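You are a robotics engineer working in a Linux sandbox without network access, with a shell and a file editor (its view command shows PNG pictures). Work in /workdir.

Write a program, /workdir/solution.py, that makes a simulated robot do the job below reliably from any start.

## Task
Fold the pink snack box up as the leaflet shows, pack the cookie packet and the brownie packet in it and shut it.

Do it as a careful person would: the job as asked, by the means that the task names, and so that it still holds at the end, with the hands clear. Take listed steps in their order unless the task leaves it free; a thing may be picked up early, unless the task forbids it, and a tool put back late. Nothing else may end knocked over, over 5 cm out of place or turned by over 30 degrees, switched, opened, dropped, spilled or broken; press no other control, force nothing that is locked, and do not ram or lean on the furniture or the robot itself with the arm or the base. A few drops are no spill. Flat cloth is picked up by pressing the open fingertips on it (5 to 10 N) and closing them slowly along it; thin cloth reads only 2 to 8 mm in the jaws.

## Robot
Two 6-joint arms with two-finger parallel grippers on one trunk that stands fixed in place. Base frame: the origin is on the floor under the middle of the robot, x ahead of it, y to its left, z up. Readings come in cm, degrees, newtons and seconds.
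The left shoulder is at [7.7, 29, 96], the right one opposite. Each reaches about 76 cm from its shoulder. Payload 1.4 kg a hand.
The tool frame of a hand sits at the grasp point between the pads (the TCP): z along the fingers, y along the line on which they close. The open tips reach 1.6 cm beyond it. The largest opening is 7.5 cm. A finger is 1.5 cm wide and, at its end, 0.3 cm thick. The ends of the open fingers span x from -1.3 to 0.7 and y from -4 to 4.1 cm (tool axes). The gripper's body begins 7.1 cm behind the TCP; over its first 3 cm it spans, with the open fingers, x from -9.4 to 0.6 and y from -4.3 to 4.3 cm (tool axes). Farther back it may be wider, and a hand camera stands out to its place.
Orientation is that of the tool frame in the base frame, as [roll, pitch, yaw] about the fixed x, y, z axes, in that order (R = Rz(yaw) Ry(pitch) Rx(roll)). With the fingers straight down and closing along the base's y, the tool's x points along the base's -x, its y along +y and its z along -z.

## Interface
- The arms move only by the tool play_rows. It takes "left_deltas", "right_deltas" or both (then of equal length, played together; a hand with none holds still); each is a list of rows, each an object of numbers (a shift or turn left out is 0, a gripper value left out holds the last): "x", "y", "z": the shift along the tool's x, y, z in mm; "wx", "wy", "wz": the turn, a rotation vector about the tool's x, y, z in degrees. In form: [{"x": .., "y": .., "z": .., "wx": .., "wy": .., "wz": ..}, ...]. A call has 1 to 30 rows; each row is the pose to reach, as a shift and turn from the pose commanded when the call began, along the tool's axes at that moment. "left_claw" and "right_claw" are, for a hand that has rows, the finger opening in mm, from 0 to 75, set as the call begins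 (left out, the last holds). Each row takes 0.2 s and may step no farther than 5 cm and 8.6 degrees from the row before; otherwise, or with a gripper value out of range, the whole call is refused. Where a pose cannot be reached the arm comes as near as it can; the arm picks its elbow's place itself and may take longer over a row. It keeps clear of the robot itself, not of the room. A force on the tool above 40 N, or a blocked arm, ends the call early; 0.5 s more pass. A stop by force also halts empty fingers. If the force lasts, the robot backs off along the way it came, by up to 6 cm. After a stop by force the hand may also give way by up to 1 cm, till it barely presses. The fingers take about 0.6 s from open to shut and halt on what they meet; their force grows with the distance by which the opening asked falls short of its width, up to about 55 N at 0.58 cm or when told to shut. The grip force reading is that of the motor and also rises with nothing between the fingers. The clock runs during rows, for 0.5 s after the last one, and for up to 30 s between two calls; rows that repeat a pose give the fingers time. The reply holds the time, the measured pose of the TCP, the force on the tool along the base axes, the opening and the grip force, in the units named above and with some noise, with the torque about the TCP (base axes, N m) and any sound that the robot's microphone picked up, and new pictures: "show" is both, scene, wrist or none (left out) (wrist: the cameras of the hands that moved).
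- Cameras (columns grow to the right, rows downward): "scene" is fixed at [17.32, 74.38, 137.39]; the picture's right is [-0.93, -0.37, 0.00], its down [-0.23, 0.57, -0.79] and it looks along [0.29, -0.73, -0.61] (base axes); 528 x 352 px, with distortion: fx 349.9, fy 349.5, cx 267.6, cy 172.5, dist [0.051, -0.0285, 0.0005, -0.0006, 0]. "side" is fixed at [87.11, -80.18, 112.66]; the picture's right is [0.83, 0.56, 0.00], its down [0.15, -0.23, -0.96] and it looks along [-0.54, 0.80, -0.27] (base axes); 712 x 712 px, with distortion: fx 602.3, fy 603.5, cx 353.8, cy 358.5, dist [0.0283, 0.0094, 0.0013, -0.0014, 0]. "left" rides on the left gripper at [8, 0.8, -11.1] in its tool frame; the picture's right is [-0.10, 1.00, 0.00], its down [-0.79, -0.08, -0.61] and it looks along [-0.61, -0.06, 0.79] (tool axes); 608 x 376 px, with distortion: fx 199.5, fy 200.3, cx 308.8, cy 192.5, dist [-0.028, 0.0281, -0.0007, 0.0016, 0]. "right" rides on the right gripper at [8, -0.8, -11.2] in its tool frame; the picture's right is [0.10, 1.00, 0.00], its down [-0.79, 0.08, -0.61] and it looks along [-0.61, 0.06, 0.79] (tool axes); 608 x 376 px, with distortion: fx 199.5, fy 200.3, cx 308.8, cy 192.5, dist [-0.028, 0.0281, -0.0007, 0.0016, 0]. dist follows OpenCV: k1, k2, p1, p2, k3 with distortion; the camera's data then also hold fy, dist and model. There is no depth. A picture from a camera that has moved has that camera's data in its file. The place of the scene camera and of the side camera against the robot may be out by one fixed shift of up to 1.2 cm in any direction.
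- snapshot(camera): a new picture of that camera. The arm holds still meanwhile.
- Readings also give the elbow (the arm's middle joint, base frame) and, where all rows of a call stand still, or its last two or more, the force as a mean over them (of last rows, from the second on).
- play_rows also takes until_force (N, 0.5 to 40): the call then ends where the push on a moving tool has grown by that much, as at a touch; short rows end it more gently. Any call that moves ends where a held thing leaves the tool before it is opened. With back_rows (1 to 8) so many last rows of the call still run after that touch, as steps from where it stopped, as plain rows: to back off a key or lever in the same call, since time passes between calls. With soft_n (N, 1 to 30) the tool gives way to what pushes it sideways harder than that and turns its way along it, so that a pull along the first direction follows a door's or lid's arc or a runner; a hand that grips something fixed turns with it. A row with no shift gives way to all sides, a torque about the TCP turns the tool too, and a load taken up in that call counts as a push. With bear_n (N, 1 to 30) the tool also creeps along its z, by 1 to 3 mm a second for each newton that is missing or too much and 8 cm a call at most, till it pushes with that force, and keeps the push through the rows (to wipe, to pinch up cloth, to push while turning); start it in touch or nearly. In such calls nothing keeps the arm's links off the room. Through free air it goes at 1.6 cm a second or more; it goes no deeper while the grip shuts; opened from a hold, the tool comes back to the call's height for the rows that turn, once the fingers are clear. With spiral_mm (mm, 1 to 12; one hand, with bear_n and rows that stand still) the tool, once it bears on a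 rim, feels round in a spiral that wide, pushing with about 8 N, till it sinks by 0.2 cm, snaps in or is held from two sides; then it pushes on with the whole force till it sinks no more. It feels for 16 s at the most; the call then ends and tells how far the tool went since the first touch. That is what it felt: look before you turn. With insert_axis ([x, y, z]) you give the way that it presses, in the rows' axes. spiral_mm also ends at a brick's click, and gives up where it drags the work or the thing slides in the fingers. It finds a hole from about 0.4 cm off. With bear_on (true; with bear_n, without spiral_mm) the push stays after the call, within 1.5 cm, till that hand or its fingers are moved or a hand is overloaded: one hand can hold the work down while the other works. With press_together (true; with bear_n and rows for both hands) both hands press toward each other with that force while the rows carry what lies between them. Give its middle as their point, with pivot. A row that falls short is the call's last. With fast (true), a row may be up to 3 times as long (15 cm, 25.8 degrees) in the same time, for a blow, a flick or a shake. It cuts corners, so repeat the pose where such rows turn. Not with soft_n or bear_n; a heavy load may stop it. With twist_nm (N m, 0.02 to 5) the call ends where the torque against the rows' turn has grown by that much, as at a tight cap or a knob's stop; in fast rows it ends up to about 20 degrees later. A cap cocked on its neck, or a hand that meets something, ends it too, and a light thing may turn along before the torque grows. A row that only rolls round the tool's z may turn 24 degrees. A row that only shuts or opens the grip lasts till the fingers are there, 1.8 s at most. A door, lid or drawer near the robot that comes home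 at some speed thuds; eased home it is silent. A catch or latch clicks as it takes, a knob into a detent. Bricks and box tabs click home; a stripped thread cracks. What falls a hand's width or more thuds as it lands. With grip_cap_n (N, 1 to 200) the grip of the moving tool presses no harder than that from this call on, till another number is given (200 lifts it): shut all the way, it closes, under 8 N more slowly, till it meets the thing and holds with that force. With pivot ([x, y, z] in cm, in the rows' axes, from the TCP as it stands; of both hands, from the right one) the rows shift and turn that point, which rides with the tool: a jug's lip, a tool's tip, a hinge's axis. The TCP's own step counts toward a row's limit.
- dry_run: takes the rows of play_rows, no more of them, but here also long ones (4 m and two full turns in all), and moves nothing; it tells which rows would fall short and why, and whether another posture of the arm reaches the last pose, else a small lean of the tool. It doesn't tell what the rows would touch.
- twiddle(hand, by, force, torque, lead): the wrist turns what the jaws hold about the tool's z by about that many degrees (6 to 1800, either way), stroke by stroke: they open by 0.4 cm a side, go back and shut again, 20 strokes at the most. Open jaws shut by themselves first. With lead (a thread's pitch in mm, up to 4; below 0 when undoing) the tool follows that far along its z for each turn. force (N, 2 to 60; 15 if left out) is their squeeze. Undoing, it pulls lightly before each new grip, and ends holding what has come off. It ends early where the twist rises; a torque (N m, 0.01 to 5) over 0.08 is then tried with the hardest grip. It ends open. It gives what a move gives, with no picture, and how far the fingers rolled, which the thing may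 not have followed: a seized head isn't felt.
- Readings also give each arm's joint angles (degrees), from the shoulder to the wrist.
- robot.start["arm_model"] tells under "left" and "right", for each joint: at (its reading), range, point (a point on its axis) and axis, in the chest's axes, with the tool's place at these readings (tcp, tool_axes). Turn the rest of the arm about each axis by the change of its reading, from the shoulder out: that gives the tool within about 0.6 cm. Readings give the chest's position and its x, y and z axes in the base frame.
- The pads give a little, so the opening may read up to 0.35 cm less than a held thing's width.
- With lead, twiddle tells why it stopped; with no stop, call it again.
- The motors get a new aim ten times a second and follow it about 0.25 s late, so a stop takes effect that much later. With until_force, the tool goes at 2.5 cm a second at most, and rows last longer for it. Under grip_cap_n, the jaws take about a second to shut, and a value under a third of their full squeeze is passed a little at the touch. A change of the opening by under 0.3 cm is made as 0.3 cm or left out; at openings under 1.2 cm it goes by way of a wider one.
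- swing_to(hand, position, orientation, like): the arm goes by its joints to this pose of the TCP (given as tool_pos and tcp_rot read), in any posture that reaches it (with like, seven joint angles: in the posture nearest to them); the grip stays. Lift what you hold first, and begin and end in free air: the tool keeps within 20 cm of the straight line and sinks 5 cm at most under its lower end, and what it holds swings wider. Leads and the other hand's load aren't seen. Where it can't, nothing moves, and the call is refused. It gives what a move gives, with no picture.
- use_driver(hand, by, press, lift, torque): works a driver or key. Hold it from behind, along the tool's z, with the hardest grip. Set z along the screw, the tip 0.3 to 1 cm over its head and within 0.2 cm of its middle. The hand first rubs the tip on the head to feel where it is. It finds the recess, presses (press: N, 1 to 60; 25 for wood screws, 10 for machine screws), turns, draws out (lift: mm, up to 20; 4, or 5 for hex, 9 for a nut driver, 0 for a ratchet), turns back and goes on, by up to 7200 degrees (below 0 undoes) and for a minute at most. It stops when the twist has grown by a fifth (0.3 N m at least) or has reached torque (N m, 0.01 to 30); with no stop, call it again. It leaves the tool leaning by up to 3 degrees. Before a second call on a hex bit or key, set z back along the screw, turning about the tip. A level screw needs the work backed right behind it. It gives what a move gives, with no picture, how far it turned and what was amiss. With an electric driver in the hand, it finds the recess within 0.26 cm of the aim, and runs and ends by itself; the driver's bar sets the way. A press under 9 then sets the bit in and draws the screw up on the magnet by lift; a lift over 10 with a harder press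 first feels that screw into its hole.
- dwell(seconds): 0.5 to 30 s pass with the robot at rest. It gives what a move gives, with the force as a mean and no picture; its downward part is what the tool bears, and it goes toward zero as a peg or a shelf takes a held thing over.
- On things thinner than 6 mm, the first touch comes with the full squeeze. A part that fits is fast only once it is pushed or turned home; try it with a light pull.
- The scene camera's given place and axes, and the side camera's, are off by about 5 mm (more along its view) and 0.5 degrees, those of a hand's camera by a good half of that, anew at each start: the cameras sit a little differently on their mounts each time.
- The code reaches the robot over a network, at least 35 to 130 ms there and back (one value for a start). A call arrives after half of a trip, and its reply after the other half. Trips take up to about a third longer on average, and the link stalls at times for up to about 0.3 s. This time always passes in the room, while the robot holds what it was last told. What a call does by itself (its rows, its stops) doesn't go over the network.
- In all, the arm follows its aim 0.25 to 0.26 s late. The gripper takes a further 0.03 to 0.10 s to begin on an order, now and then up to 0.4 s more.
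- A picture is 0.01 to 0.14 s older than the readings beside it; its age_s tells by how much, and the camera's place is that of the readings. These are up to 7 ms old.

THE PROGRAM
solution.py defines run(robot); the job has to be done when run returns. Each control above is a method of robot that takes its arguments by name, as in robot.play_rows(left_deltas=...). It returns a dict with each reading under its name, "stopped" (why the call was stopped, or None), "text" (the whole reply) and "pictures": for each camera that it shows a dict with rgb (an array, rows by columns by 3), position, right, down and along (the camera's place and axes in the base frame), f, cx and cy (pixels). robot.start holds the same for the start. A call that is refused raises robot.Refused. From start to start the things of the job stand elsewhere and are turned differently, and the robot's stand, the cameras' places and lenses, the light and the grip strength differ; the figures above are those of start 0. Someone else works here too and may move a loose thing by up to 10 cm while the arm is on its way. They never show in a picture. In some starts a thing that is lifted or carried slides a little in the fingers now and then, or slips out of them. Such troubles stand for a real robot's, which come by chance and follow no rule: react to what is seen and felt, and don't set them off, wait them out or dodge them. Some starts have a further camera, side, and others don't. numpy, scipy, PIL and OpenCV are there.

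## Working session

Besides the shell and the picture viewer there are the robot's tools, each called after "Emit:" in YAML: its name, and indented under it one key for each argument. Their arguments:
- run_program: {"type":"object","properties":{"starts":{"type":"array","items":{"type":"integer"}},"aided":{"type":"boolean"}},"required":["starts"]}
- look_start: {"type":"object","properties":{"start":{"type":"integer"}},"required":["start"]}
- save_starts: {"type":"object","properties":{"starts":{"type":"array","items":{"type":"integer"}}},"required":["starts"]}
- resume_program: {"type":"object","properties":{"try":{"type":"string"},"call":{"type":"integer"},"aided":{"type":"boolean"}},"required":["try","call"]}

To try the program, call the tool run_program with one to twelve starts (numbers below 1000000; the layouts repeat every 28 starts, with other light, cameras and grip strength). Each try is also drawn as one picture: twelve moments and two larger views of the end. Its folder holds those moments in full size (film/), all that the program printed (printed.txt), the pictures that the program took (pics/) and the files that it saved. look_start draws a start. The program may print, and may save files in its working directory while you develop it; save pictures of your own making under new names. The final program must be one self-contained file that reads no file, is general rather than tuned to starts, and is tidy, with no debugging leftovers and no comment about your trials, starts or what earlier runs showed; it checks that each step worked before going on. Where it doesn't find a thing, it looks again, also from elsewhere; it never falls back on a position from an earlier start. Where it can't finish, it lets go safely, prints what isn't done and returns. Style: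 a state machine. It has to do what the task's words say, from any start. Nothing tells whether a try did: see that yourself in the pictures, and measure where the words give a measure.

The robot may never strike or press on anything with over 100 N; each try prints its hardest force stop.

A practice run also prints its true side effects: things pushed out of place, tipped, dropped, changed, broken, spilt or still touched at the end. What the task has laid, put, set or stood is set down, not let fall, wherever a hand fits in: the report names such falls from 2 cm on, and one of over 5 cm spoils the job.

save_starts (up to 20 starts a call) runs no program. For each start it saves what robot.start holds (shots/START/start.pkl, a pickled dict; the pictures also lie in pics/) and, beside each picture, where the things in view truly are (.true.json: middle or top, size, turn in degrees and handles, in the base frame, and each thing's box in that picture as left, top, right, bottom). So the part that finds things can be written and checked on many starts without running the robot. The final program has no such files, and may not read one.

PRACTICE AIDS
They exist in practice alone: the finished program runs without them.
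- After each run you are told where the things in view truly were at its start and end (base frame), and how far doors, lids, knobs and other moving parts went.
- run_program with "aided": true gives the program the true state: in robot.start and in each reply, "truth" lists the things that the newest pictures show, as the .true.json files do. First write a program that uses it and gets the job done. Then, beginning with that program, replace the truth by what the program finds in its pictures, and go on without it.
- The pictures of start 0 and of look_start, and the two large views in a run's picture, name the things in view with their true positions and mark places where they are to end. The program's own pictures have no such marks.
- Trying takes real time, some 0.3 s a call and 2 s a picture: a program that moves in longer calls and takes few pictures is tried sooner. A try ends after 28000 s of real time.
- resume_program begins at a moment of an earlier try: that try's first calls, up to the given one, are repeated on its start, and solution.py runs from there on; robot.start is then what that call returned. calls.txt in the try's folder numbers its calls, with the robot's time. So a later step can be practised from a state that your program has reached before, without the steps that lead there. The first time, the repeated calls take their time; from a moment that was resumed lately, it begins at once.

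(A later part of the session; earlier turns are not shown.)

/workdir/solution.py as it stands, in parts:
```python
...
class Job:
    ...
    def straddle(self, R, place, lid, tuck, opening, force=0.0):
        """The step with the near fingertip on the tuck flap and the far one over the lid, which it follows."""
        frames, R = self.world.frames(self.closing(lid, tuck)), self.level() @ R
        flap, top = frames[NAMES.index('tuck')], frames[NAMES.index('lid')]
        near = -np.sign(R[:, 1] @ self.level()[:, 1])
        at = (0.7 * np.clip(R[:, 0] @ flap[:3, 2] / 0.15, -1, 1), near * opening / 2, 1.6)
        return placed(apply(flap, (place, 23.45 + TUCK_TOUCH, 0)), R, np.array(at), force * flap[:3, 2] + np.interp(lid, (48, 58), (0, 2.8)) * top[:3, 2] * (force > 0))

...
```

```bash
cd /workdir && cat src/devv.py src/dev.py; cat t14.py t15.py bench.py; ls runs | tail -8; sed -n 286,316p src/job.py
```

```text
def overlay(W, view, scale=2, x=None):
    T = W.camera(view, x); fr = W.frames(x); im = cv2.resize(view.rgb, None, fx=scale, fy=scale, interpolation=cv2.INTER_CUBIC)
    rim = W.rim(view, T, fr, (W.x if x is None else x)[W.FOLD])
    if len(rim.point):
        d, found = W.seek(view, rim, np.full(len(rim.point), 3.0))
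        for a, g_, b_, f, dd in zip(rim.pixel, rim.gap, rim.band, found, d):
            cv2.circle(im, tuple(int(v) for v in (a+0.5)*scale), 2 if scale > 1 else 1, ((0,255,0) if g_ else (0,0,255) if b_ else (0,255,255)) if f and abs(dd) < 1.6 else ((255,0,0) if g_ or b_ else (255,160,0)), -1)
    return im
import pickle, os, builtins, glob, json
from PIL import Image
np.set_printoptions(precision=2, suppress=True, linewidth=160)
REAL = 'runs' in os.getcwd()
_out = open('out.txt', 'w') if REAL else None
def print(*a, **k):
    builtins.print(*a, file=_out, flush=True)
TRUE = {'front wall':'front','back wall':'back','right front ear':'ear_fR','left front ear':'ear_fL','right back ear':'ear_bR','left back ear':'ear_bL','right outer wall':'outerR','left outer wall':'outerL','right wall top':'topR','left wall top':'topL','right inner wall':'innerR','left inner wall':'innerL','lid':'lid','right lid wing':'wingR','left lid wing':'wingL','tuck flap':'tuck'}
def truth_of(rep):
    out = {}
    for t in rep.get('truth') or []:
        n = t['name']
        out['box' if n == 'pink snack box' else TRUE.get(n[15:], n)] = t
    return out
SHORT = lambda k: k.replace('ear_', 'e').replace('outer', 'o').replace('inner', 'i').replace('top', 't').replace('wing', 'w').replace('front', 'F').replace('back', 'B')
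_last = {}
def tline(rep, full=False):
    t = truth_of(rep); b = t.get('box'); now = {SHORT(k): round(t[k]['now']) for k in HINGES if k in t}
    for n in SNACKS:
        p = t.get(n + ' packet')
        if p: now[n[:2]] = f"{p['centre'][0]},{p['centre'][1]},{p['centre'][2]},{p['yaw']:.0f}" + (f",t{p['tilt']}" if p['tilt'] else '')
    if b: now['box'] = f"{b['centre'][0]},{b['centre'][1]},{b['yaw']:.0f}" + (f",t{b['tilt']},z{b['centre'][2]}" if b['tilt'] else '')
    out = ' '.join(f'{k}={v}' for k, v in now.items() if (v != 0 if full else v != _last.get(k, 0)))
    _last.update(now); return out
class Spy:
    def __init__(s, robot): s.robot = robot; s.start = robot.start; s.log = [dict(robot.start, call='start', n=0)]; s.n = 0; s.rig = None
    def __getattr__(s, name):
        if name.startswith('__'): raise AttributeError(name)
        def f(**k):
            r = getattr(s.robot, name)(**k); s.n += 1
            e = dict(r, call=name, n=s.n, wall=time.time())
            if s.rig:
                e['cmd'] = {h: a.command.copy() for h, a in s.rig.arms.items()}; e['x'] = s.rig.world.x.copy(); e['P'] = s.rig.world.P.astype('f4') if name == 'snapshot' else None
                if name == 'snapshot': e['balls'] = s.rig.balls()
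            s.log.append(e)
            if r.get('stopped'): print(s.n, 'STOP', r['stopped'])
            for l in r['text'].split('\n'):
                if ('sound' in l or 'heard' in l or 'click' in l or 'thud' in l or 'short' in l) : print(s.n, '  >>', l[:150])
            return r
        return f
def brief(g, h, tag='', at=None):
    if not REAL: return
    a = g.arms[h]; B = g.world.box(); at = a.goal.at if at is None else at; f = lambda v, n: ','.join(f'{x:.{n}f}' for x in v)
    print(g.robot.n, tag, h[0], f(apply(inv(B) @ a.pose(), at), 1), 'F', f(B[:3, :3].T @ a.force(), 0), 'w', round(a.opening, 2), tline(g.reply))
def use_truth(g, spread=2.0):
    for k, t in truth_of(g.reply).items():
        if k in HINGES: g.world.expect(spread if abs(t['now']) > 0.5 else 0.3, **{k: t['now']})
def report(g, fit, views, tag=''):
    if not REAL: return
    W = g.world; t = truth_of(g.robot.log[-1]); b = t.get('box')
    for v in views: Image.fromarray(overlay(W, v, 1)).save(f'o{g.robot.n:03d}_{v.name}.jpg', quality=90)
    err = ' '.join(f"{SHORT(k)}={W.angle(k):.0f}" + (f"/{t[k]['now']:.0f}" if k in t else '') for k in HINGES if W.doubt(k) > 0.4 and (abs(W.angle(k) - t[k]['now']) > 2.5 if k in t else abs(W.angle(k)) > 3))
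    x = W.x[W.PLACE]
    print(g.robot.n, 'look', tag, '+'.join(v.name[0] for v in views), f"{fit['share']:.2f} n{fit['seen'].sum():.0f}", (f"d {x[0]-b['centre'][0]:.1f},{x[1]-b['centre'][1]:.1f},{(x[2]-b['yaw']+180)%360-180:.1f}" if b else f'{x}'), err, f'tip {W.x[40]:.0f}/{b["tilt"] if b else 0}' if W.x[40] > 1 else '')
def explain(j, side, cost, poses, other):
    import sys
    poses = [(*p, other)[:4] for p in poses]; tr = [j.rig.trouble(side, *p) for p in poses]; n = int(np.argmax(tr)); T, w, F, other = poses[n]; who = sys._getframe(1)
    while who.f_code.co_name in ('choose', 'plan_push', 'pusher'): who = who.f_back
    if max(tr) < (0.7 if REAL else float(os.environ.get('TR', 0.7))) or (who.f_code.co_name in ('plan_ear', 'place_blank') and cost > 3.9): return
    gaps = j.rig.gaps(side, T, w, F, other); i = np.maximum(ROOM - gaps, 0).argmax(); S_ = T; T = as_step(T).T; b = arm_balls(side, T, w); pg = panel_gaps(F, b)[:, i]
    what = NAMES[pg.argmin()] if pg.min() < gaps[i] + 0.01 else 'table' if b[i, 2] - b[i, 3] - j.world.x[36] < gaps[i] + 0.01 else 'shelf' if b[i, 0] < 25 else 'other'
    print(' plan', who.f_code.co_name, side[0], f'cost {cost:.1f} worst {n}/{len(poses)} {tr[n]:.1f} strain {j.rig.arms[side].strain(S_):.1f} ball {i} gap {gaps[i]:.1f} {what}', solve_arm(side, T)[0].round().astype(int))
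def spotted(j, name, view, T, share):
    if not REAL: return
    p = truth_of(j.rig.robot.log[-1]).get(name + ' packet'); im = view.rgb.copy()
    cv2.polylines(im, [view.project(j.world.camera(view), apply(T, np.c_[SNACK_OUTLINE, [0] * 4])).round().astype(np.int32)], True, (0, 255, 0))
    Image.fromarray(im).save(f's{j.rig.robot.n:03d}_{name}.jpg', quality=90)
    print(j.rig.robot.n, 'spot', name, view.name[0], f'{share:.2f}', *((T[:3, 3] - p['centre']).round(1), round((math.degrees(math.atan2(T[1, 0], T[0, 0])) - p['yaw'] + 90) % 180 - 90)) if p else [T[:3, 3]])
def upgrade(j):
    if isinstance(j.snacks, list):
        j.snacks = {n: pose(rot(UP, a), (*c, 77.65)) for n, (c, a) in zip(SNACKS, j.snacks)}; j.bends = {}; j.rig.clicks = 0; j.mind_snacks()
        for a in j.rig.arms.values(): a.load = NO_BALLS
def after_lock(self):
    self.world.expect(0.2, front=88.5, back=88.5, **{n + S: angle for n, angle in LOCKED.items() for S in 'LR'})
    self.world.loosen(0.4, 1.5)
    self.hold('right', 0); self.let_go('right', back=7); self.park('right')
    self.carry([self.imagine((43.5, y, -90)) for y in (1, 3, 5)]); self.let_go('left', back=7)
    self.world.loosen(0.4, 1.5); self.survey('left', ('base',))
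    return 'take_snack'
Job.after_lock = after_lock
def shot(g, *cams, tag=''):
    fit, views = g.look(*cams); report(g, fit, views, tag); return fit
def down(p, yaw=0, tilt=0, head=None):
    R = rot(UP, yaw) @ np.diag([-1.0, 1, -1]); a = math.radians(yaw if head is None else head)
    return pose(rot([math.sin(a), -math.cos(a), 0], tilt) @ R, p)
def dev_begin(g):
    W = g.world; b = truth_of(g.reply)['box']
    for i, v in zip(range(37, 40), (*b['centre'][:2], b['yaw'])): W.forget(i, v, 0.4)
    for h in BASE: g.swing(h, g.arms[h].pose())
    c = np.array(b['centre'])
    for h, sg in (('right', -1), ('left', 1)):
        hd = math.degrees(math.atan2(c[1]-sg*30, c[0]-6)); dist = math.hypot(c[1]-sg*30, c[0]-6); t0 = np.clip((dist-38)*2, 8, 45)
        if h == 'right': g.move({'left': down((28, 46, 97))}, speed=20)
        for k, (yaw, z, w) in enumerate(((0, 12, 7.5), (55, 9, 0), (-55, 9, 7.5))):
            T = down(c + (0, 0, z), hd+yaw, t0, hd); T[:3, 3] += -T[:3, 0]*[3, 3, 0]
            while slack(h, T) < 5: T[:2, 3] -= (cos(hd), sin(hd))
            g.move({h: T}, speed=20, turn=40, claws={h: w}); g.look(h, *(['scene'] if (h, k) == ('right', 0) else []))
        if h == 'right': g.move({'right': down((30, -22, 95), 30, 10)}, speed=20, turn=40)
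def start_no():
    return int(re.findall(r'start(\d+)', os.getcwd())[-1]) if REAL else int(os.environ.get('ST', 21))
import re
VAR = lambda: start_no() // 28
def key_of(rep): return f"{start_no()}_{rep['time']:.1f}_{rep['left_tool_pos'][0]:.1f}_{rep['right_tool_pos'][1]:.1f}"
def run(robot):
    s = Spy(robot); state = 'begin'
    if robot.start['time'] <= 1: job = Job(s)
    else:
        found = []
        for f in glob.glob(f'/workdir/runs/*start{start_no()}*/ck_*.key'):
            k = json.load(open(f)); found.append((abs(k['time'] - robot.start['time']) + sum(np.abs(np.subtract(k[n], robot.start[n])).sum() for n in ('left_tool_pos', 'right_tool_pos')), f))
        d, f = min(found); print('resume', f, round(d, 2))
        state, s.n, job = pickle.load(open(f[:-4] + '.pkl', 'rb')); job = thaw(job); upgrade(job); job.rig.robot = s; job.rig.take(robot.start)
        state = RESUME_AS or state
    s.rig = g = job.rig
    try:
        count = 0
        while state and state != STOP_AT and count < 60:
            state = getattr(job, state)(); count += 1
            if 'time' not in s.log[-1]: g.take(s.dwell(seconds=0.5))
            last = s.log[-1]; print(f"== {s.n} t{last['time']:.0f} ->", state, tline(last, True) if REAL else '')
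            if REAL:
                g.robot = None; reply, g.reply = g.reply, None
                pickle.dump((state, s.n, freeze(job)), open(f'ck_{s.n:03d}_{state}.pkl', 'wb')); g.robot, g.reply = s, reply
                json.dump({'time': last['time'], **{n: list(map(float, last[n])) for n in ('left_tool_pos', 'right_tool_pos')}}, open(f'ck_{s.n:03d}_{state}.key', 'w'))
    except Exception:
        import traceback; print(traceback.format_exc())
    finally:
        if REAL: pickle.dump(s.log, open('log.pkl', 'wb'))
def freeze(o, memo=None):
    memo = {} if memo is None else memo
    if type(o).__name__ in ('Job', 'Rig', 'Arm', 'World', 'Step'):
        if id(o) not in memo:
            memo[id(o)] = d = {'__class': type(o).__name__}; d.update({k: freeze(v, memo) if k != 'views' else [] for k, v in o.__dict__.items()})
        return memo[id(o)]
    return {k: freeze(v, memo) for k, v in o.items()} if isinstance(o, dict) else o
def thaw(d, memo=None):
    memo = {} if memo is None else memo
    if isinstance(d, dict) and '__class' in d:
        if id(d) not in memo:
            memo[id(d)] = o = object.__new__(globals()[d['__class']]); o.__dict__.update({k: thaw(v, memo) for k, v in d.items() if k != '__class'})
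        return memo[id(d)]
    return {k: thaw(v, memo) for k, v in d.items()} if isinstance(d, dict) else d
STOP_AT = RESUME_AS = None
import pickle, sys, os, time
ck,state0=sys.argv[1:3]
sys.argv=['x','25']
import fake, solution as S, numpy as np
state,n,job=pickle.load(open(ck,'rb')); job=S.thaw(job); S.upgrade(job); state=state0
f=fake.Fake(25); 
for h,a in job.rig.arms.items(): f.T[h]=a.command
s=S.Spy(f); job.rig.robot=s; s.rig=job.rig; fake.RIG.append(job.rig); job.rig.take(f.rep())
while state:
    t=time.time(); state=getattr(job,state)(); print(state, round(f.t), round(time.time()-t))
import itertools, numpy as np, solution as S
from bench import *
S.explain=lambda *a:None
for place in ((43,4,-90),(41,0,-90),(45,0,-90),(42,-3,-90),(42,3,-105),(42,3,-75)):
    j=job_at(place); W=j.world
    W.expect(0.2,front=89,back=89,**{n+s:a for n,a in S.LOCKED.items() for s in 'LR'}); j.rig.things=S.NO_BALLS
    print('==',place)
    for side in S.BASE:
        name='wing'+side[0].upper(); out=[]
        for last in (40,46,52,58):
            states=[W.x,j.imagine(**{name:50}),j.imagine(**{name:95})]+[j.imagine(lid=a,wingL=95,wingR=95) for a in (25,last)]
            opts=[(0,j.pinch_poses(name,G,states,[S.FAR_AWAY]*5),(v,lean,int(np.sign(G[1,0])))) for G,_,v,lean in j.pinches(name,(3.7,),(20.0,20.6),range(30,73,6))]
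            r,c=j.choose(side,opts,S.FAR_AWAY); out.append(f'{last}:{r} {c:.1f}')
        print(side,*out)
    W.suppose(j.closing(44,0)); fr=[W.frames(j.closing(a,0)) for a in (44,60,85)]
    opts=[]
    for v,lean,tilt,cam in itertools.product((-2,0),(32,40,48),(-15,0,15,30),(-1,1)):
        R=S.rot((1,0,0),tilt)@S.aim((S.sin(lean),0,-S.cos(lean)),(0,cam,0)); st=j.step((-8.7,v,S.WALL+S.CARD),R,S.lowest(R))
        opts.append((lean/30+abs(tilt)/40,[(st.moved(0.2*S.UP).pushing(-14*S.UP),0,F) for F in fr],st))
    st,c=j.choose('left',opts,S.FAR_AWAY); L=S.arm_balls('left',st.T,0); out=[]
    for last in (28,36,44):
        states=[j.closing(44+s*(last-44),s*103) for s in (0,0.35,0.7,1)]
        opts=[(0,j.pinch_poses('tuck',G,states,[L]*4),(r,v,lean,int(np.sign(G[1,0])))) for G,r,v,lean in j.pinches('tuck',(3.3,3.8),(3,5,6),range(40,91,10))]
        r,c2=j.choose('right',opts,L); out.append(f'{last}:{r} {c2:.1f}')
    print('ridge %.1f tuck'%c,*out)
import sys, os
if len(sys.argv)<2: sys.argv.append('25')
from fake import *
from solution import *
def job_at(place, st=25, **ang):
    f=Fake(st); j=S.Job(S.Spy(f)); j.world.x[World.PLACE]=place
    for k,v in ang.items(): j.world.x[j.world.index(k)]=v
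    for h in BASE: j.rig.swing(h, PARK[h])
    return j
def why(j, side, T, w, frames, other=FAR_AWAY):
    g=j.rig.gaps(side,T,w,frames,other); lack=np.maximum(ROOM-g,0); i=lack.argmax()
    b=arm_balls(side,T,w); pg=panel_gaps(frames,b)[:,i]
    return f"tr {j.rig.trouble(side,T,w,frames,other):.2f} slack {slack(side,T):.0f} ball {i} gap {g[i]:.1f} ({NAMES[pg.argmin()]} {pg.min():.1f}, z {b[i,2]-b[i,3]-76:.1f}) q {solve_arm(side,T)[0].round()}"
024_start25
025_start25
026_start25
027_start25
028_start25
029_start25
030_start25
031_start25
                point = apply(self.world.box(), (-SIGN[ear[-1]] * u, v - 8.3, CARD))
                way = math.degrees(math.atan2(*(point - BASE[holder])[1::-1]))
                for R in hands((way - 40, way, way + 40), (78, 68, 58, 48), 45):
                    step = placed(point, R, lowest(R))
                    options.append((((1 + R[2, 2]) / 0.3) ** 2 + 0.04 * v + 0.02 * u, [(step.pushing(-12 * UP), 0, flat)], (step, v)))
            (step, v), more = self.choose(holder, options, np.vstack([arm_balls(side, p.T, EAR_OPENING) for p in steps]))
            if cost + more < least:
                best, least = (ear, side, axes, step, 10 + 0.6 * v), cost + more
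        print('plan_ear', best[:2], round(least, 2), best[2][:, 2], 'holder', apply(inv(self.world.box()) @ best[3].T, TIP), best[3].T[:3, 2])  #D
        return best

    def lift_ear(self):
        """One hand holds the blank down. The other lifts an ear by friction on its end and bends it up as a handle."""
        rig = self.rig
        ear, side, axes, hold, force = self.plan_ear()
        at = functools.partial(self.ear_step, ear, axes)
        self.park(OTHER[side])
        rig.travel(side, at(0, -0.5, -7), EAR_OPENING)
        self.press(OTHER[side], hold, force)
        rig.move({side: at(0, -0.5, -2.5)}, speed=6)
        self.world.loosen(0.2, 0.7)
        self.look(side)
        rig.move({side: at(0, -0.5, -0.9)}, speed=3)
        rig.settle(side)
        low = rig.touch(side, at(0, -0.5))
        brief(rig, side, f'touch {low:.2f}')  #D
        rig.move({side: [at(0, 0, low, (2.0, -1.5)), at(0, 0, low, (3.5, -0.5))]}, speed=2, rest=2)
        brief(rig, side, 'push')  #D
        rig.move({side: [at(a, 0, low, (3.5 - a / 40, min(0.9, a / 14))) for a in range(3, 52, 4)]}, speed=2, rest=3)
        brief(rig, side, 'lift')  #D
        rig.move({side: [at(40, -0.6, low), at(25, -1.0, low), at(22, -0.9, low + 1.4)]}, speed=4)
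```

```bash
cd /workdir
grep -n "def fold_wings" -A42 runs/028_start25/solution.py | head -120; cat runs/028_start25/out.txt; cat runs/031_start25/out.txt; cat fake.py
```

```text
1948:    def fold_wings(self):
1949-        """Turn each wing far beyond square while the other hand, swung aside, holds the box by its wing."""
1950-        rig, left, right = self.rig, self.bends['wingL'], self.bends['wingR']
1951-
1952-        def clear(aside):
1953-            x = self.imagine(wingL=aside, wingR=right)
1954-            a, b = self.hand_at('left', x), self.hand_at('right', x)
1955-            return (cdist(a[:, :3], b[:, :3]) - a[:, 3:] - b[:, 3]).min() > 3
1956-        aside = next(filter(clear, range(75, 0, -5)), 0)
1957-        print('aside', aside)  #D
1958-        self.carry(self.through(wingL=left), speed=8, turn=35)
1959-        self.wait(4)
1960-        self.carry(self.through(wingL=aside, wingR=right), speed=8, turn=35)
1961-        self.wait(4)
1962-        self.carry(self.through(wingR=SPRING_BACK * right), speed=8, turn=35)
1963-        self.let_go('right')
1964-        brief(rig, 'right', 'free')  #D
1965-        self.world.expect(4.0, wingR=SPRING_BACK * right)
1966-        return 'fold_tuck'
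1967-
1968-    def fold_tuck(self):
1969-        """The left hand holds the lid by its wing while the right hand turns the tuck flap over."""
1970-        rig, options = self.rig, []
1971-        for first, last, wing in itertools.product((30, 20), (0, -15), (70, 55, 40)):
1972-            states = [self.imagine(lid=first + s * (last - first), tuck=s * TUCK_BEND, wingL=wing) for s in (0, 0.35, 0.7, 1)]
1973-            others, k = [self.hand_at('left', x) for x in states], NAMES.index('wingL')
1974-            cost = max(rig.trouble('left', F[k] @ self.grip_pose('left'), 0.3, F, FAR_AWAY) for F in map(self.world.frames, states[::3]))
1975-            for G, _, _, _ in self.pinches('tuck', (3.8,), (-3, 0, 3), range(0, 61, 12)):
1976-                options.append((cost + first / 100 - last / 40 - wing / 60, self.pinch_poses('tuck', G, states, others), (G, first, last, wing)))
1977-        G, first, last, wing = self.choose('right', options)[0]
1978-        print('tuck', G[:3, 2:].T, first, last, wing)  #D
1979-        self.carry(self.through(lid=first, wingL=wing))
1980-        self.world.expect(3.0, lid=first, tuck=0)
1981-        self.world.loosen(0.4, 1.5)
1982-        if not self.take('right', 'tuck', G):
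1983-            return None
1984-        self.carry(self.through(lid=last, tuck=TUCK_BEND), speed=8, turn=35)
1985-        self.wait(2)
1986-        self.carry(self.through(lid=first / 2, tuck=SPRING_BACK * TUCK_BEND), speed=8, turn=35)
1987-        self.let_go('right')
1988-        self.world.expect(5.0, tuck=SPRING_BACK * TUCK_BEND)
1989-        self.park('right')
1990-        self.carry(self.through(wingL=100), speed=8, turn=35)
resume /workdir/runs/027_start25/ck_258_take_snack.key 0.11
261 look  l 0.54 n109 d 0.6,-0.1,-0.4  
265 round l -11.5,6.5,14.2 F -0,0,-0 w 2.48 F=89 B=89 tuck=-1 oR=90 tR=84 iR=96 wR=1 oL=90 tL=84 iL=95 co=44.1,1.2,77.3,-87 br=44.4,8.5,77.3,-90 box=43.4,4.8,-90
266 shut l -11.5,6.4,14.3 F -0,0,-0 w 0.21 
267 look  l 0.68 n89 d 0.6,-0.2,-0.7  
269 look  r 0.45 n104 d 0.6,-0.2,-0.7  
272 round r 11.5,6.4,14.3 F 0,0,-0 w 2.6 efR=90 efL=90 wL=1 co=44.1,1.2,77.4,-87 br=44.5,8.5,77.4,-90 box=43.4,4.8,-91
273 shut r 11.4,6.4,14.3 F 0,0,-0 w 0.2 wL=0 co=44.3,1.1,77.4,-86 br=44.5,8.4,77.4,-90 box=43.5,4.7,-90
274 look  r 0.69 n92 d 0.5,-0.1,-0.3 wR=3/1 
== 275 t634 -> fold_wings tuck=-1 efR=90 oR=90 tR=84 iR=96 wR=1 efL=90 oL=90 tL=84 iL=95 co=44.3,1.1,77.4,-86 br=44.5,8.4,77.4,-90 box=43.5,4.7,-90
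aside 70
276 carried l -4.8,3.6,14.5 F -0,-0,-1 w 0.2 B=90 lid=-1 wR=2 wL=134 co=44.3,1.0,77.4,-86 br=44.5,8.3,77.4,-89 box=43.6,4.6,-90
276 carried r 11.5,6.4,14.5 F -0,0,-0 w 0.2 
278 carried l -9.4,3.1,14.6 F -1,-4,3 w 0.2 lid=0 wR=119 wL=72 co=44.7,1.6,77.4,-88,t1 br=45.1,8.9,77.5,-91,t1 box=44.1,5.3,-92,t1,z76.3
278 carried r 5.5,3.2,14.7 F 2,-2,0 w 0.2 
280 carried l -9.1,3.0,14.5 F -1,1,0 w 0.2 wR=69 wL=69 co=44.5,1.0,77.4,-87 br=44.8,8.3,77.4,-91 box=43.8,4.6,-91
280 carried r 9.3,3.1,14.8 F 1,-2,1 w 0.2 
282 free r 10.7,-1.5,17.5 F 2,-1,1 w 2.5 wR=68
== 282 t658 -> fold_tuck B=90 tuck=-1 efR=90 oR=90 tR=84 iR=96 wR=68 efL=90 oL=90 tL=84 iL=95 wL=69 co=44.5,1.0,77.4,-87 br=44.8,8.3,77.4,-91 box=43.8,4.6,-91
tuck [[-0.59 -0.81  0.  ]
 [ 0.   27.25  0.13]] 20 -15 70
283 carried l -9.0,0.4,13.0 F -2,-4,3 w 0.21 F=90 lid=16 wL=71 co=44.7,1.0,77.4,-89 br=45.2,8.3,77.4,-92 box=44.1,4.6,-92
285 look  r 0.71 n73 d 0.3,-0.2,0.3 lid=21/17 tuck=-3/-1 
289 round r 0.1,0.9,20.2 F -0,0,-0 w 2.5 B=91 lid=17 co=44.7,1.0,77.4,-88
290 shut r 0.1,1.3,20.5 F -0,-0,-0 w 0.21 tuck=0 co=44.7,1.0,77.4,-88,t1 br=45.2,8.3,77.5,-92,t1 box=44.2,4.6,-92,t1,z76.3
291 look  r 0.73 n72 d 0.4,-0.1,0.2 lid=22/17 
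292 carried l -8.8,5.1,15.1 F -1,-1,1 w 0.2 B=90 lid=-1 tuck=110 wL=69 co=43.4,0.6,79.1,-88,t18 br=43.7,7.9,79.1,-91,t18 box=42.4,4.3,-91,t18,z78.2
292 carried r 0.5,5.9,16.7 F 1,-1,0 w 0.21 
294 carried l -8.4,1.2,13.9 F -1,0,1 w 0.2 lid=6 tuck=67 wL=68 co=44.4,0.1,77.3,-88 br=44.9,7.4,77.3,-92 box=43.8,3.7,-92
294 carried r 0.9,1.0,18.6 F -1,1,-2 w 0.2 
298 carried l -6.6,1.4,13.9 F -0,-1,0 w 0.2 lid=7 tuck=61 wL=96 co=45.6,0.2,77.4,-86 br=45.7,7.6,77.4,-89 box=44.8,3.8,-90
299 carried l -8.2,1.7,14.0 F -0,-4,2 w 0.2 wL=75 co=46.1,0.4,77.4,-84 br=46.1,7.8,77.4,-88 box=45.3,4.0,-88
303 look  l 0.80 n171 d 0.4,-0.1,-1.0  
== 304 t709 -> close_lid F=90 B=90 lid=6 tuck=61 tR=84 iR=96 wR=68 efL=90 oL=90 tL=84 iL=95 wL=75 co=46.1,0.4,77.3,-84 br=46.1,7.7,77.3,-88 box=45.3,4.0,-88
306 look  l 0.91 n154 d 0.5,-0.2,-1.0  
309 press l -9.2,-1.8,5.2 F 1,-0,-13 w 0.0 
310   >> right hand out of reach, approached as far as the arm can: row 12 (row 12: the arm would meet the other arm; short by 0.7 cm and 2.0 degrees)
312   >> right hand out of reach, approached as far as the arm can: row 1 (row 1: the arm would meet the other arm; short by 0.5 cm and 3.0 degrees)
313 look  r 0.37 n60 d 0.5,-0.2,-1.0  
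315 lid 23 r -0.7,-0.9,16.8 F -0,2,-2 w 0.0 B=91 lid=12 tuck=93 box=45.3,3.9,-88
316 lid 40 r -0.3,-3.1,13.2 F 0,1,-1 w 0.0 lid=5 tuck=61
317 lid 50 r -0.8,-3.8,11.5 F 1,1,-0 w 0.0 co=46.1,0.3,77.3,-84
318 lid 58 r -0.7,-3.7,10.4 F 1,1,0 w 0.0 
319 lid 64 r -0.7,-4.0,9.5 F 1,1,-0 w 0.0 
320 lid 70 r -0.8,-4.2,8.7 F 1,1,-0 w 0.0 
321 lid 76 r -0.9,-4.3,7.7 F 1,2,-0 w 0.0 
324 off r -0.4,-8.1,8.7 F 0,0,-1 w 0.0 
325 look  r 0.24 n79 d 0.5,-0.1,-1.0 lid=72/5 tuck=95/61 wR=88 wL=88/75 
== 326 t765 -> press_lid F=90 B=91 lid=5 tuck=61 oR=90 tR=84 iR=96 efL=90 oL=90 tL=84 iL=95 wL=75 co=46.1,0.3,77.3,-84 br=46.1,7.7,77.3,-88 box=45.3,3.9,-88
329 lid 80 r 0.4,-4.8,6.7 F -0,-1,-0 w 0.0 br=46.1,7.6,77.3,-88
330 lid 86 r 0.5,-5.0,5.6 F -0,-0,-1 w 0.0 
331 lid 90 r 0.7,-5.2,4.4 F -1,-0,-1 w 0.0 
332 lid 93 r 0.7,-5.1,4.2 F -0,0,-5 w 0.0 
336 off r -0.2,-3.4,10.0 F -0,1,-1 w 0.0 co=46.1,0.2,77.3,-84 box=45.3,3.8,-88
338 look  r 0.81 n132 d 0.6,-0.1,-0.2 lid=110/5 tuck=64/61 wR=54/68 wL=88/75 
== 340 t814 -> None F=90 lid=5 tuck=61 oR=90 tR=84 iR=96 wR=68 oL=90 tL=84 iL=95 wL=75 co=46.1,0.2,77.3,-84 br=46.1,7.6,77.3,-88 box=45.3,3.8,-88
resume /workdir/runs/027_start25/ck_258_take_snack.key 0.11
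 plan take_wing l cost 2.6 worst 0/7 2.3 strain 0.0 ball 18 gap -0.5 tuck [-43  31 153 -81 135 -13]
wing [[  0.59  -0.81   0.  ]
 [-11.39  20.6    0.13]] [-0.81 -0.59  0.  ] 46
261 look  l 0.80 n92 d 0.8,-0.1,-0.8  
265 round l -11.3,6.6,14.8 F 0,-0,-0 w 2.48 F=89 B=89 tuck=-1 tR=84 iR=96 wR=1 efL=90 oL=90 tL=84 iL=95 co=44.1,1.2,77.3,-87 br=44.4,8.5,77.3,-90 box=43.4,4.8,-90
266 shut l -11.3,6.4,14.8 F 0,0,-1 w 0.21 lid=1 wL=1 co=44.2,1.2,77.4,-87,t1 br=44.4,8.6,77.4,-90,t1 box=43.4,4.8,-90,t1,z76.3
267 look  l 0.83 n101 d 0.8,-0.2,-1.0  
tuck [[-0.59 -0.81  0.  ]
 [ 0.   27.25  0.13]] 10 -15
268 carried l -11.7,4.2,14.8 F 1,2,-1 w 0.21 B=90 lid=6 co=43.6,1.5,77.3,-86 br=43.8,8.8,77.3,-90 box=42.9,5.1,-90
270 look  r 0.94 n59 d 0.6,-0.3,-0.5 lid=10/7 
272 round r -0.0,4.0,21.3 F 0,-1,-0 w 2.6 B=91 lid=7 wL=2 co=43.8,1.3,77.4,-88 br=44.1,8.7,77.4,-91 box=43.1,4.9,-91
273 shut r -0.0,4.0,21.2 F 0,-1,-0 w 0.2 tuck=1 co=43.9,1.4,77.4,-88 br=44.3,8.7,77.4,-91 box=43.3,5.0,-91
274 look  r 0.81 n58 d 0.4,-0.0,-0.9 lid=10/7 
275 carried l -9.0,5.9,15.4 F -1,-1,1 w 0.21 B=90 lid=-6 tuck=107 oR=90 wL=63 co=43.5,1.1,78.3,-88,t10 br=43.9,8.4,78.2,-91,t10 box=42.7,4.7,-91,t10,z77.2
275 carried r 0.5,5.9,16.8 F 1,-3,1 w 0.2 
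277 carried l -10.5,3.4,14.7 F 1,1,-1 w 0.21 lid=3 tuck=64 wL=38 co=43.9,1.3,77.4,-87 br=44.2,8.6,77.4,-91 box=43.2,4.9,-91
277 carried r 0.2,2.0,19.3 F 0,0,-1 w 0.2 
281 look  r 0.81 n153 d 0.8,-0.2,-1.1 lid=6/3 
== 282 t631 -> fold_wings F=90 lid=3 tuck=60 efR=90 oR=90 tR=84 iR=96 wR=1 oL=90 tL=84 iL=95 wL=37 co=43.9,1.2,77.4,-88 br=44.3,8.5,77.4,-91 box=43.3,4.9,-91
 plan take_wing r cost 2.4 worst 2/7 1.0 strain 0.0 ball 43 gap -0.1 tuck [ 46  24 109   1  47  35]
wing [[-0.81 -0.59  0.  ]
 [11.39 20.6   0.13]] [ 0.59 -0.81  0.  ] 34
284 look  r 0.70 n90 d 0.6,-0.2,-0.8 lid=6/3 
287 round r 11.4,5.4,14.4 F 0,-0,0 w 2.5 ebL=90 co=43.9,1.2,77.4,-87 br=44.2,8.6,77.4,-91 box=43.2,4.9,-91
288 shut r 11.4,5.3,14.4 F 0,0,0 w 0.21 lid=4 wR=3 co=43.8,1.3,77.4,-88 br=44.3,8.6,77.4,-91 box=43.2,5.0,-92
289 look  r 0.59 n112 d 0.6,-0.2,-0.3 lid=6/4 wR=-3/3 
290 carried l -8.5,1.9,14.8 F -2,0,-0 w 0.8 lid=0 tuck=57 wR=93 wL=73 co=43.6,1.2,77.4,-87 br=43.9,8.6,77.4,-91 box=43.0,5.0,-91
290 carried r 7.3,2.0,14.6 F 2,-2,2 w 0.38 
291 carried l -8.5,-1.6,12.4 F -1,5,-2 w 0.76 lid=26 wR=95 oL=89 tL=89 iL=90 co=43.5,1.1,77.4,-88,t1 br=44.0,8.4,77.5,-92,t1 box=43.1,4.9,-92,t1,z76.2
291 carried r 7.4,-1.7,11.7 F -0,2,-0 w 0.26 
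296 free l -8.4,-6.5,14.1 F -1,-5,3 w 2.51 B=91 lid=11 tuck=60 oL=90 tL=90 wL=37 co=53.1,2.7,77.3,-40 br=49.2,6.3,77.3,-40 box=53.2,2.7,-40
298 look  l 0.77 n105 d 0.6,-0.2,-1.3 wR=58 wL=42/37 
== 299 t692 -> None F=90 B=91 lid=11 tuck=60 efR=90 tR=84 efL=90 ebL=90 oL=90 tL=90 iL=90 wL=37 co=53.1,2.7,77.3,-40 br=49.2,6.3,77.3,-40 box=53.2,2.7,-40
# kinematic stand-in: checks that a program runs and that its poses are reachable
import pickle, sys, json, numpy as np, os
os.environ.setdefault('ST', sys.argv[1])
import solution as S
from scipy.spatial.transform import Rotation
RIG=[]
_init=S.Rig.__init__
def init(s,r): _init(s,r); RIG.append(s)
S.Rig.__init__=init
class Fake:
    def __init__(s,st):
        s.start=pickle.load(open(f'shots/{st}/start.pkl','rb'))
        s.start['truth']=json.load(open(f'shots/{st}/pics/000_scene.true.json'))['things']
        s.r=dict(s.start); s.T={h:S.read_pose(s.r,h) for h in S.BASE}; s.t=0; s.n=0
        s.lens={h:S.inv(s.T[h])@S.View(h,s.r['pictures'][h]).given for h in S.BASE}
    def rep(s):
        for h,T in s.T.items(): s.r[h+'_tool_pos']=T[:3,3].tolist(); s.r[h+'_tcp_rot']=Rotation.from_matrix(T[:3,:3]).as_euler('xyz',degrees=True).tolist()
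        s.r['time']=s.t; s.n+=1; return dict(s.r)
    def play_rows(s,**k):
        P={}
        for h in S.BASE:
            if h+'_deltas' in k:
                P[h]=[s.T[h]@S.pose(S.from_turn([r['wx'],r['wy'],r['wz']]),np.array([r['x'],r['y'],r['z']])/10) for r in k[h+'_deltas']]
                w=min(P[h],key=lambda T:S.slack(h,T))
                if S.slack(h,w)<2: print('call',s.n+1,h,'slack',round(S.slack(h,w),1),S.solve_arm(h,w)[0].round())
                s.T[h]=P[h][-1]; n=len(P[h])
            if h+'_claw' in k: s.r[h+'_gripper_width']=max(k[h+'_claw']/10, 5.0 if k.get('grip_cap_n')==S.SNACK_GRIP else 0.2)
        s.r['text']='click click' if k.get('grip_cap_n')==6 else ''
        g=99;lo=99;sh=99;pk=99
        for i in range(n):
            a,b=(S.arm_balls(h,P[h][i] if h in P else s.T[h],s.r[h+'_gripper_width']) for h in S.BASE)
            g=min(g,(np.linalg.norm(a[:,None,:3]-b[None,:,:3],axis=-1)-a[:,3:]-b[:,3]).min())
            th=RIG[-1].things if RIG else []
            if len(th): pk=min(pk,(S.cdist(np.vstack([a,b])[:,:3],th[:,:3])-th[:,3]-np.vstack([a,b])[:,3:]).min())
            c=np.vstack([a[48:-8],b[48:-8]]); lo=min(lo,(c[:,2]-c[:,3]-76).min())
            sh=min(sh,(np.hypot(np.maximum(c[:,0]-14,0),np.maximum(c[:,2]-89.5,0))-c[:,3]).min())
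        if g<1 or lo<0.5 or sh<1.5 or pk<0.7: print('call',s.n+1,'arms gap %.1f table %.1f shelf %.1f packets %.1f'%(g,lo,sh,pk))
        s.t+=0.2*n+0.6; return s.rep()
    def swing_to(s,hand,position,orientation):
        s.T[hand]=S.pose(Rotation.from_euler('xyz',orientation,degrees=True).as_matrix(),position); return s.rep()
    def snapshot(s,camera):
        p=dict(s.start['pictures'][camera]); p['rgb']=p['rgb']*0; s.t+=0.2
        if camera in S.BASE:
            C=s.T[camera]@s.lens[camera]; p.update(position=C[:3,3],right=C[:3,0],down=C[:3,1],along=C[:3,2])
        s.n+=1; return dict(pictures={camera:p},text='',stopped=None,truth=s.start['truth'])
    def dwell(s,seconds): s.t+=seconds; return s.rep()
S.Arm.give=lambda *a:0
S.Arm.lag=lambda *a:np.zeros(6)
def touch(self,side,step,way=None): self.move({side:step}); return 0.0
S.Rig.touch=touch
S.Rig.look=lambda g,*c,**k:({'share':1.0,'seen':np.full(17,30.),'agreed':np.full(17,30.)},[g.view(x) for x in c])
S.Job.spot=lambda *a:True
if __name__=="__main__":
    f=Fake(int(sys.argv[1])%28); S.run(f); print("time",round(f.t),"calls",f.n)
```

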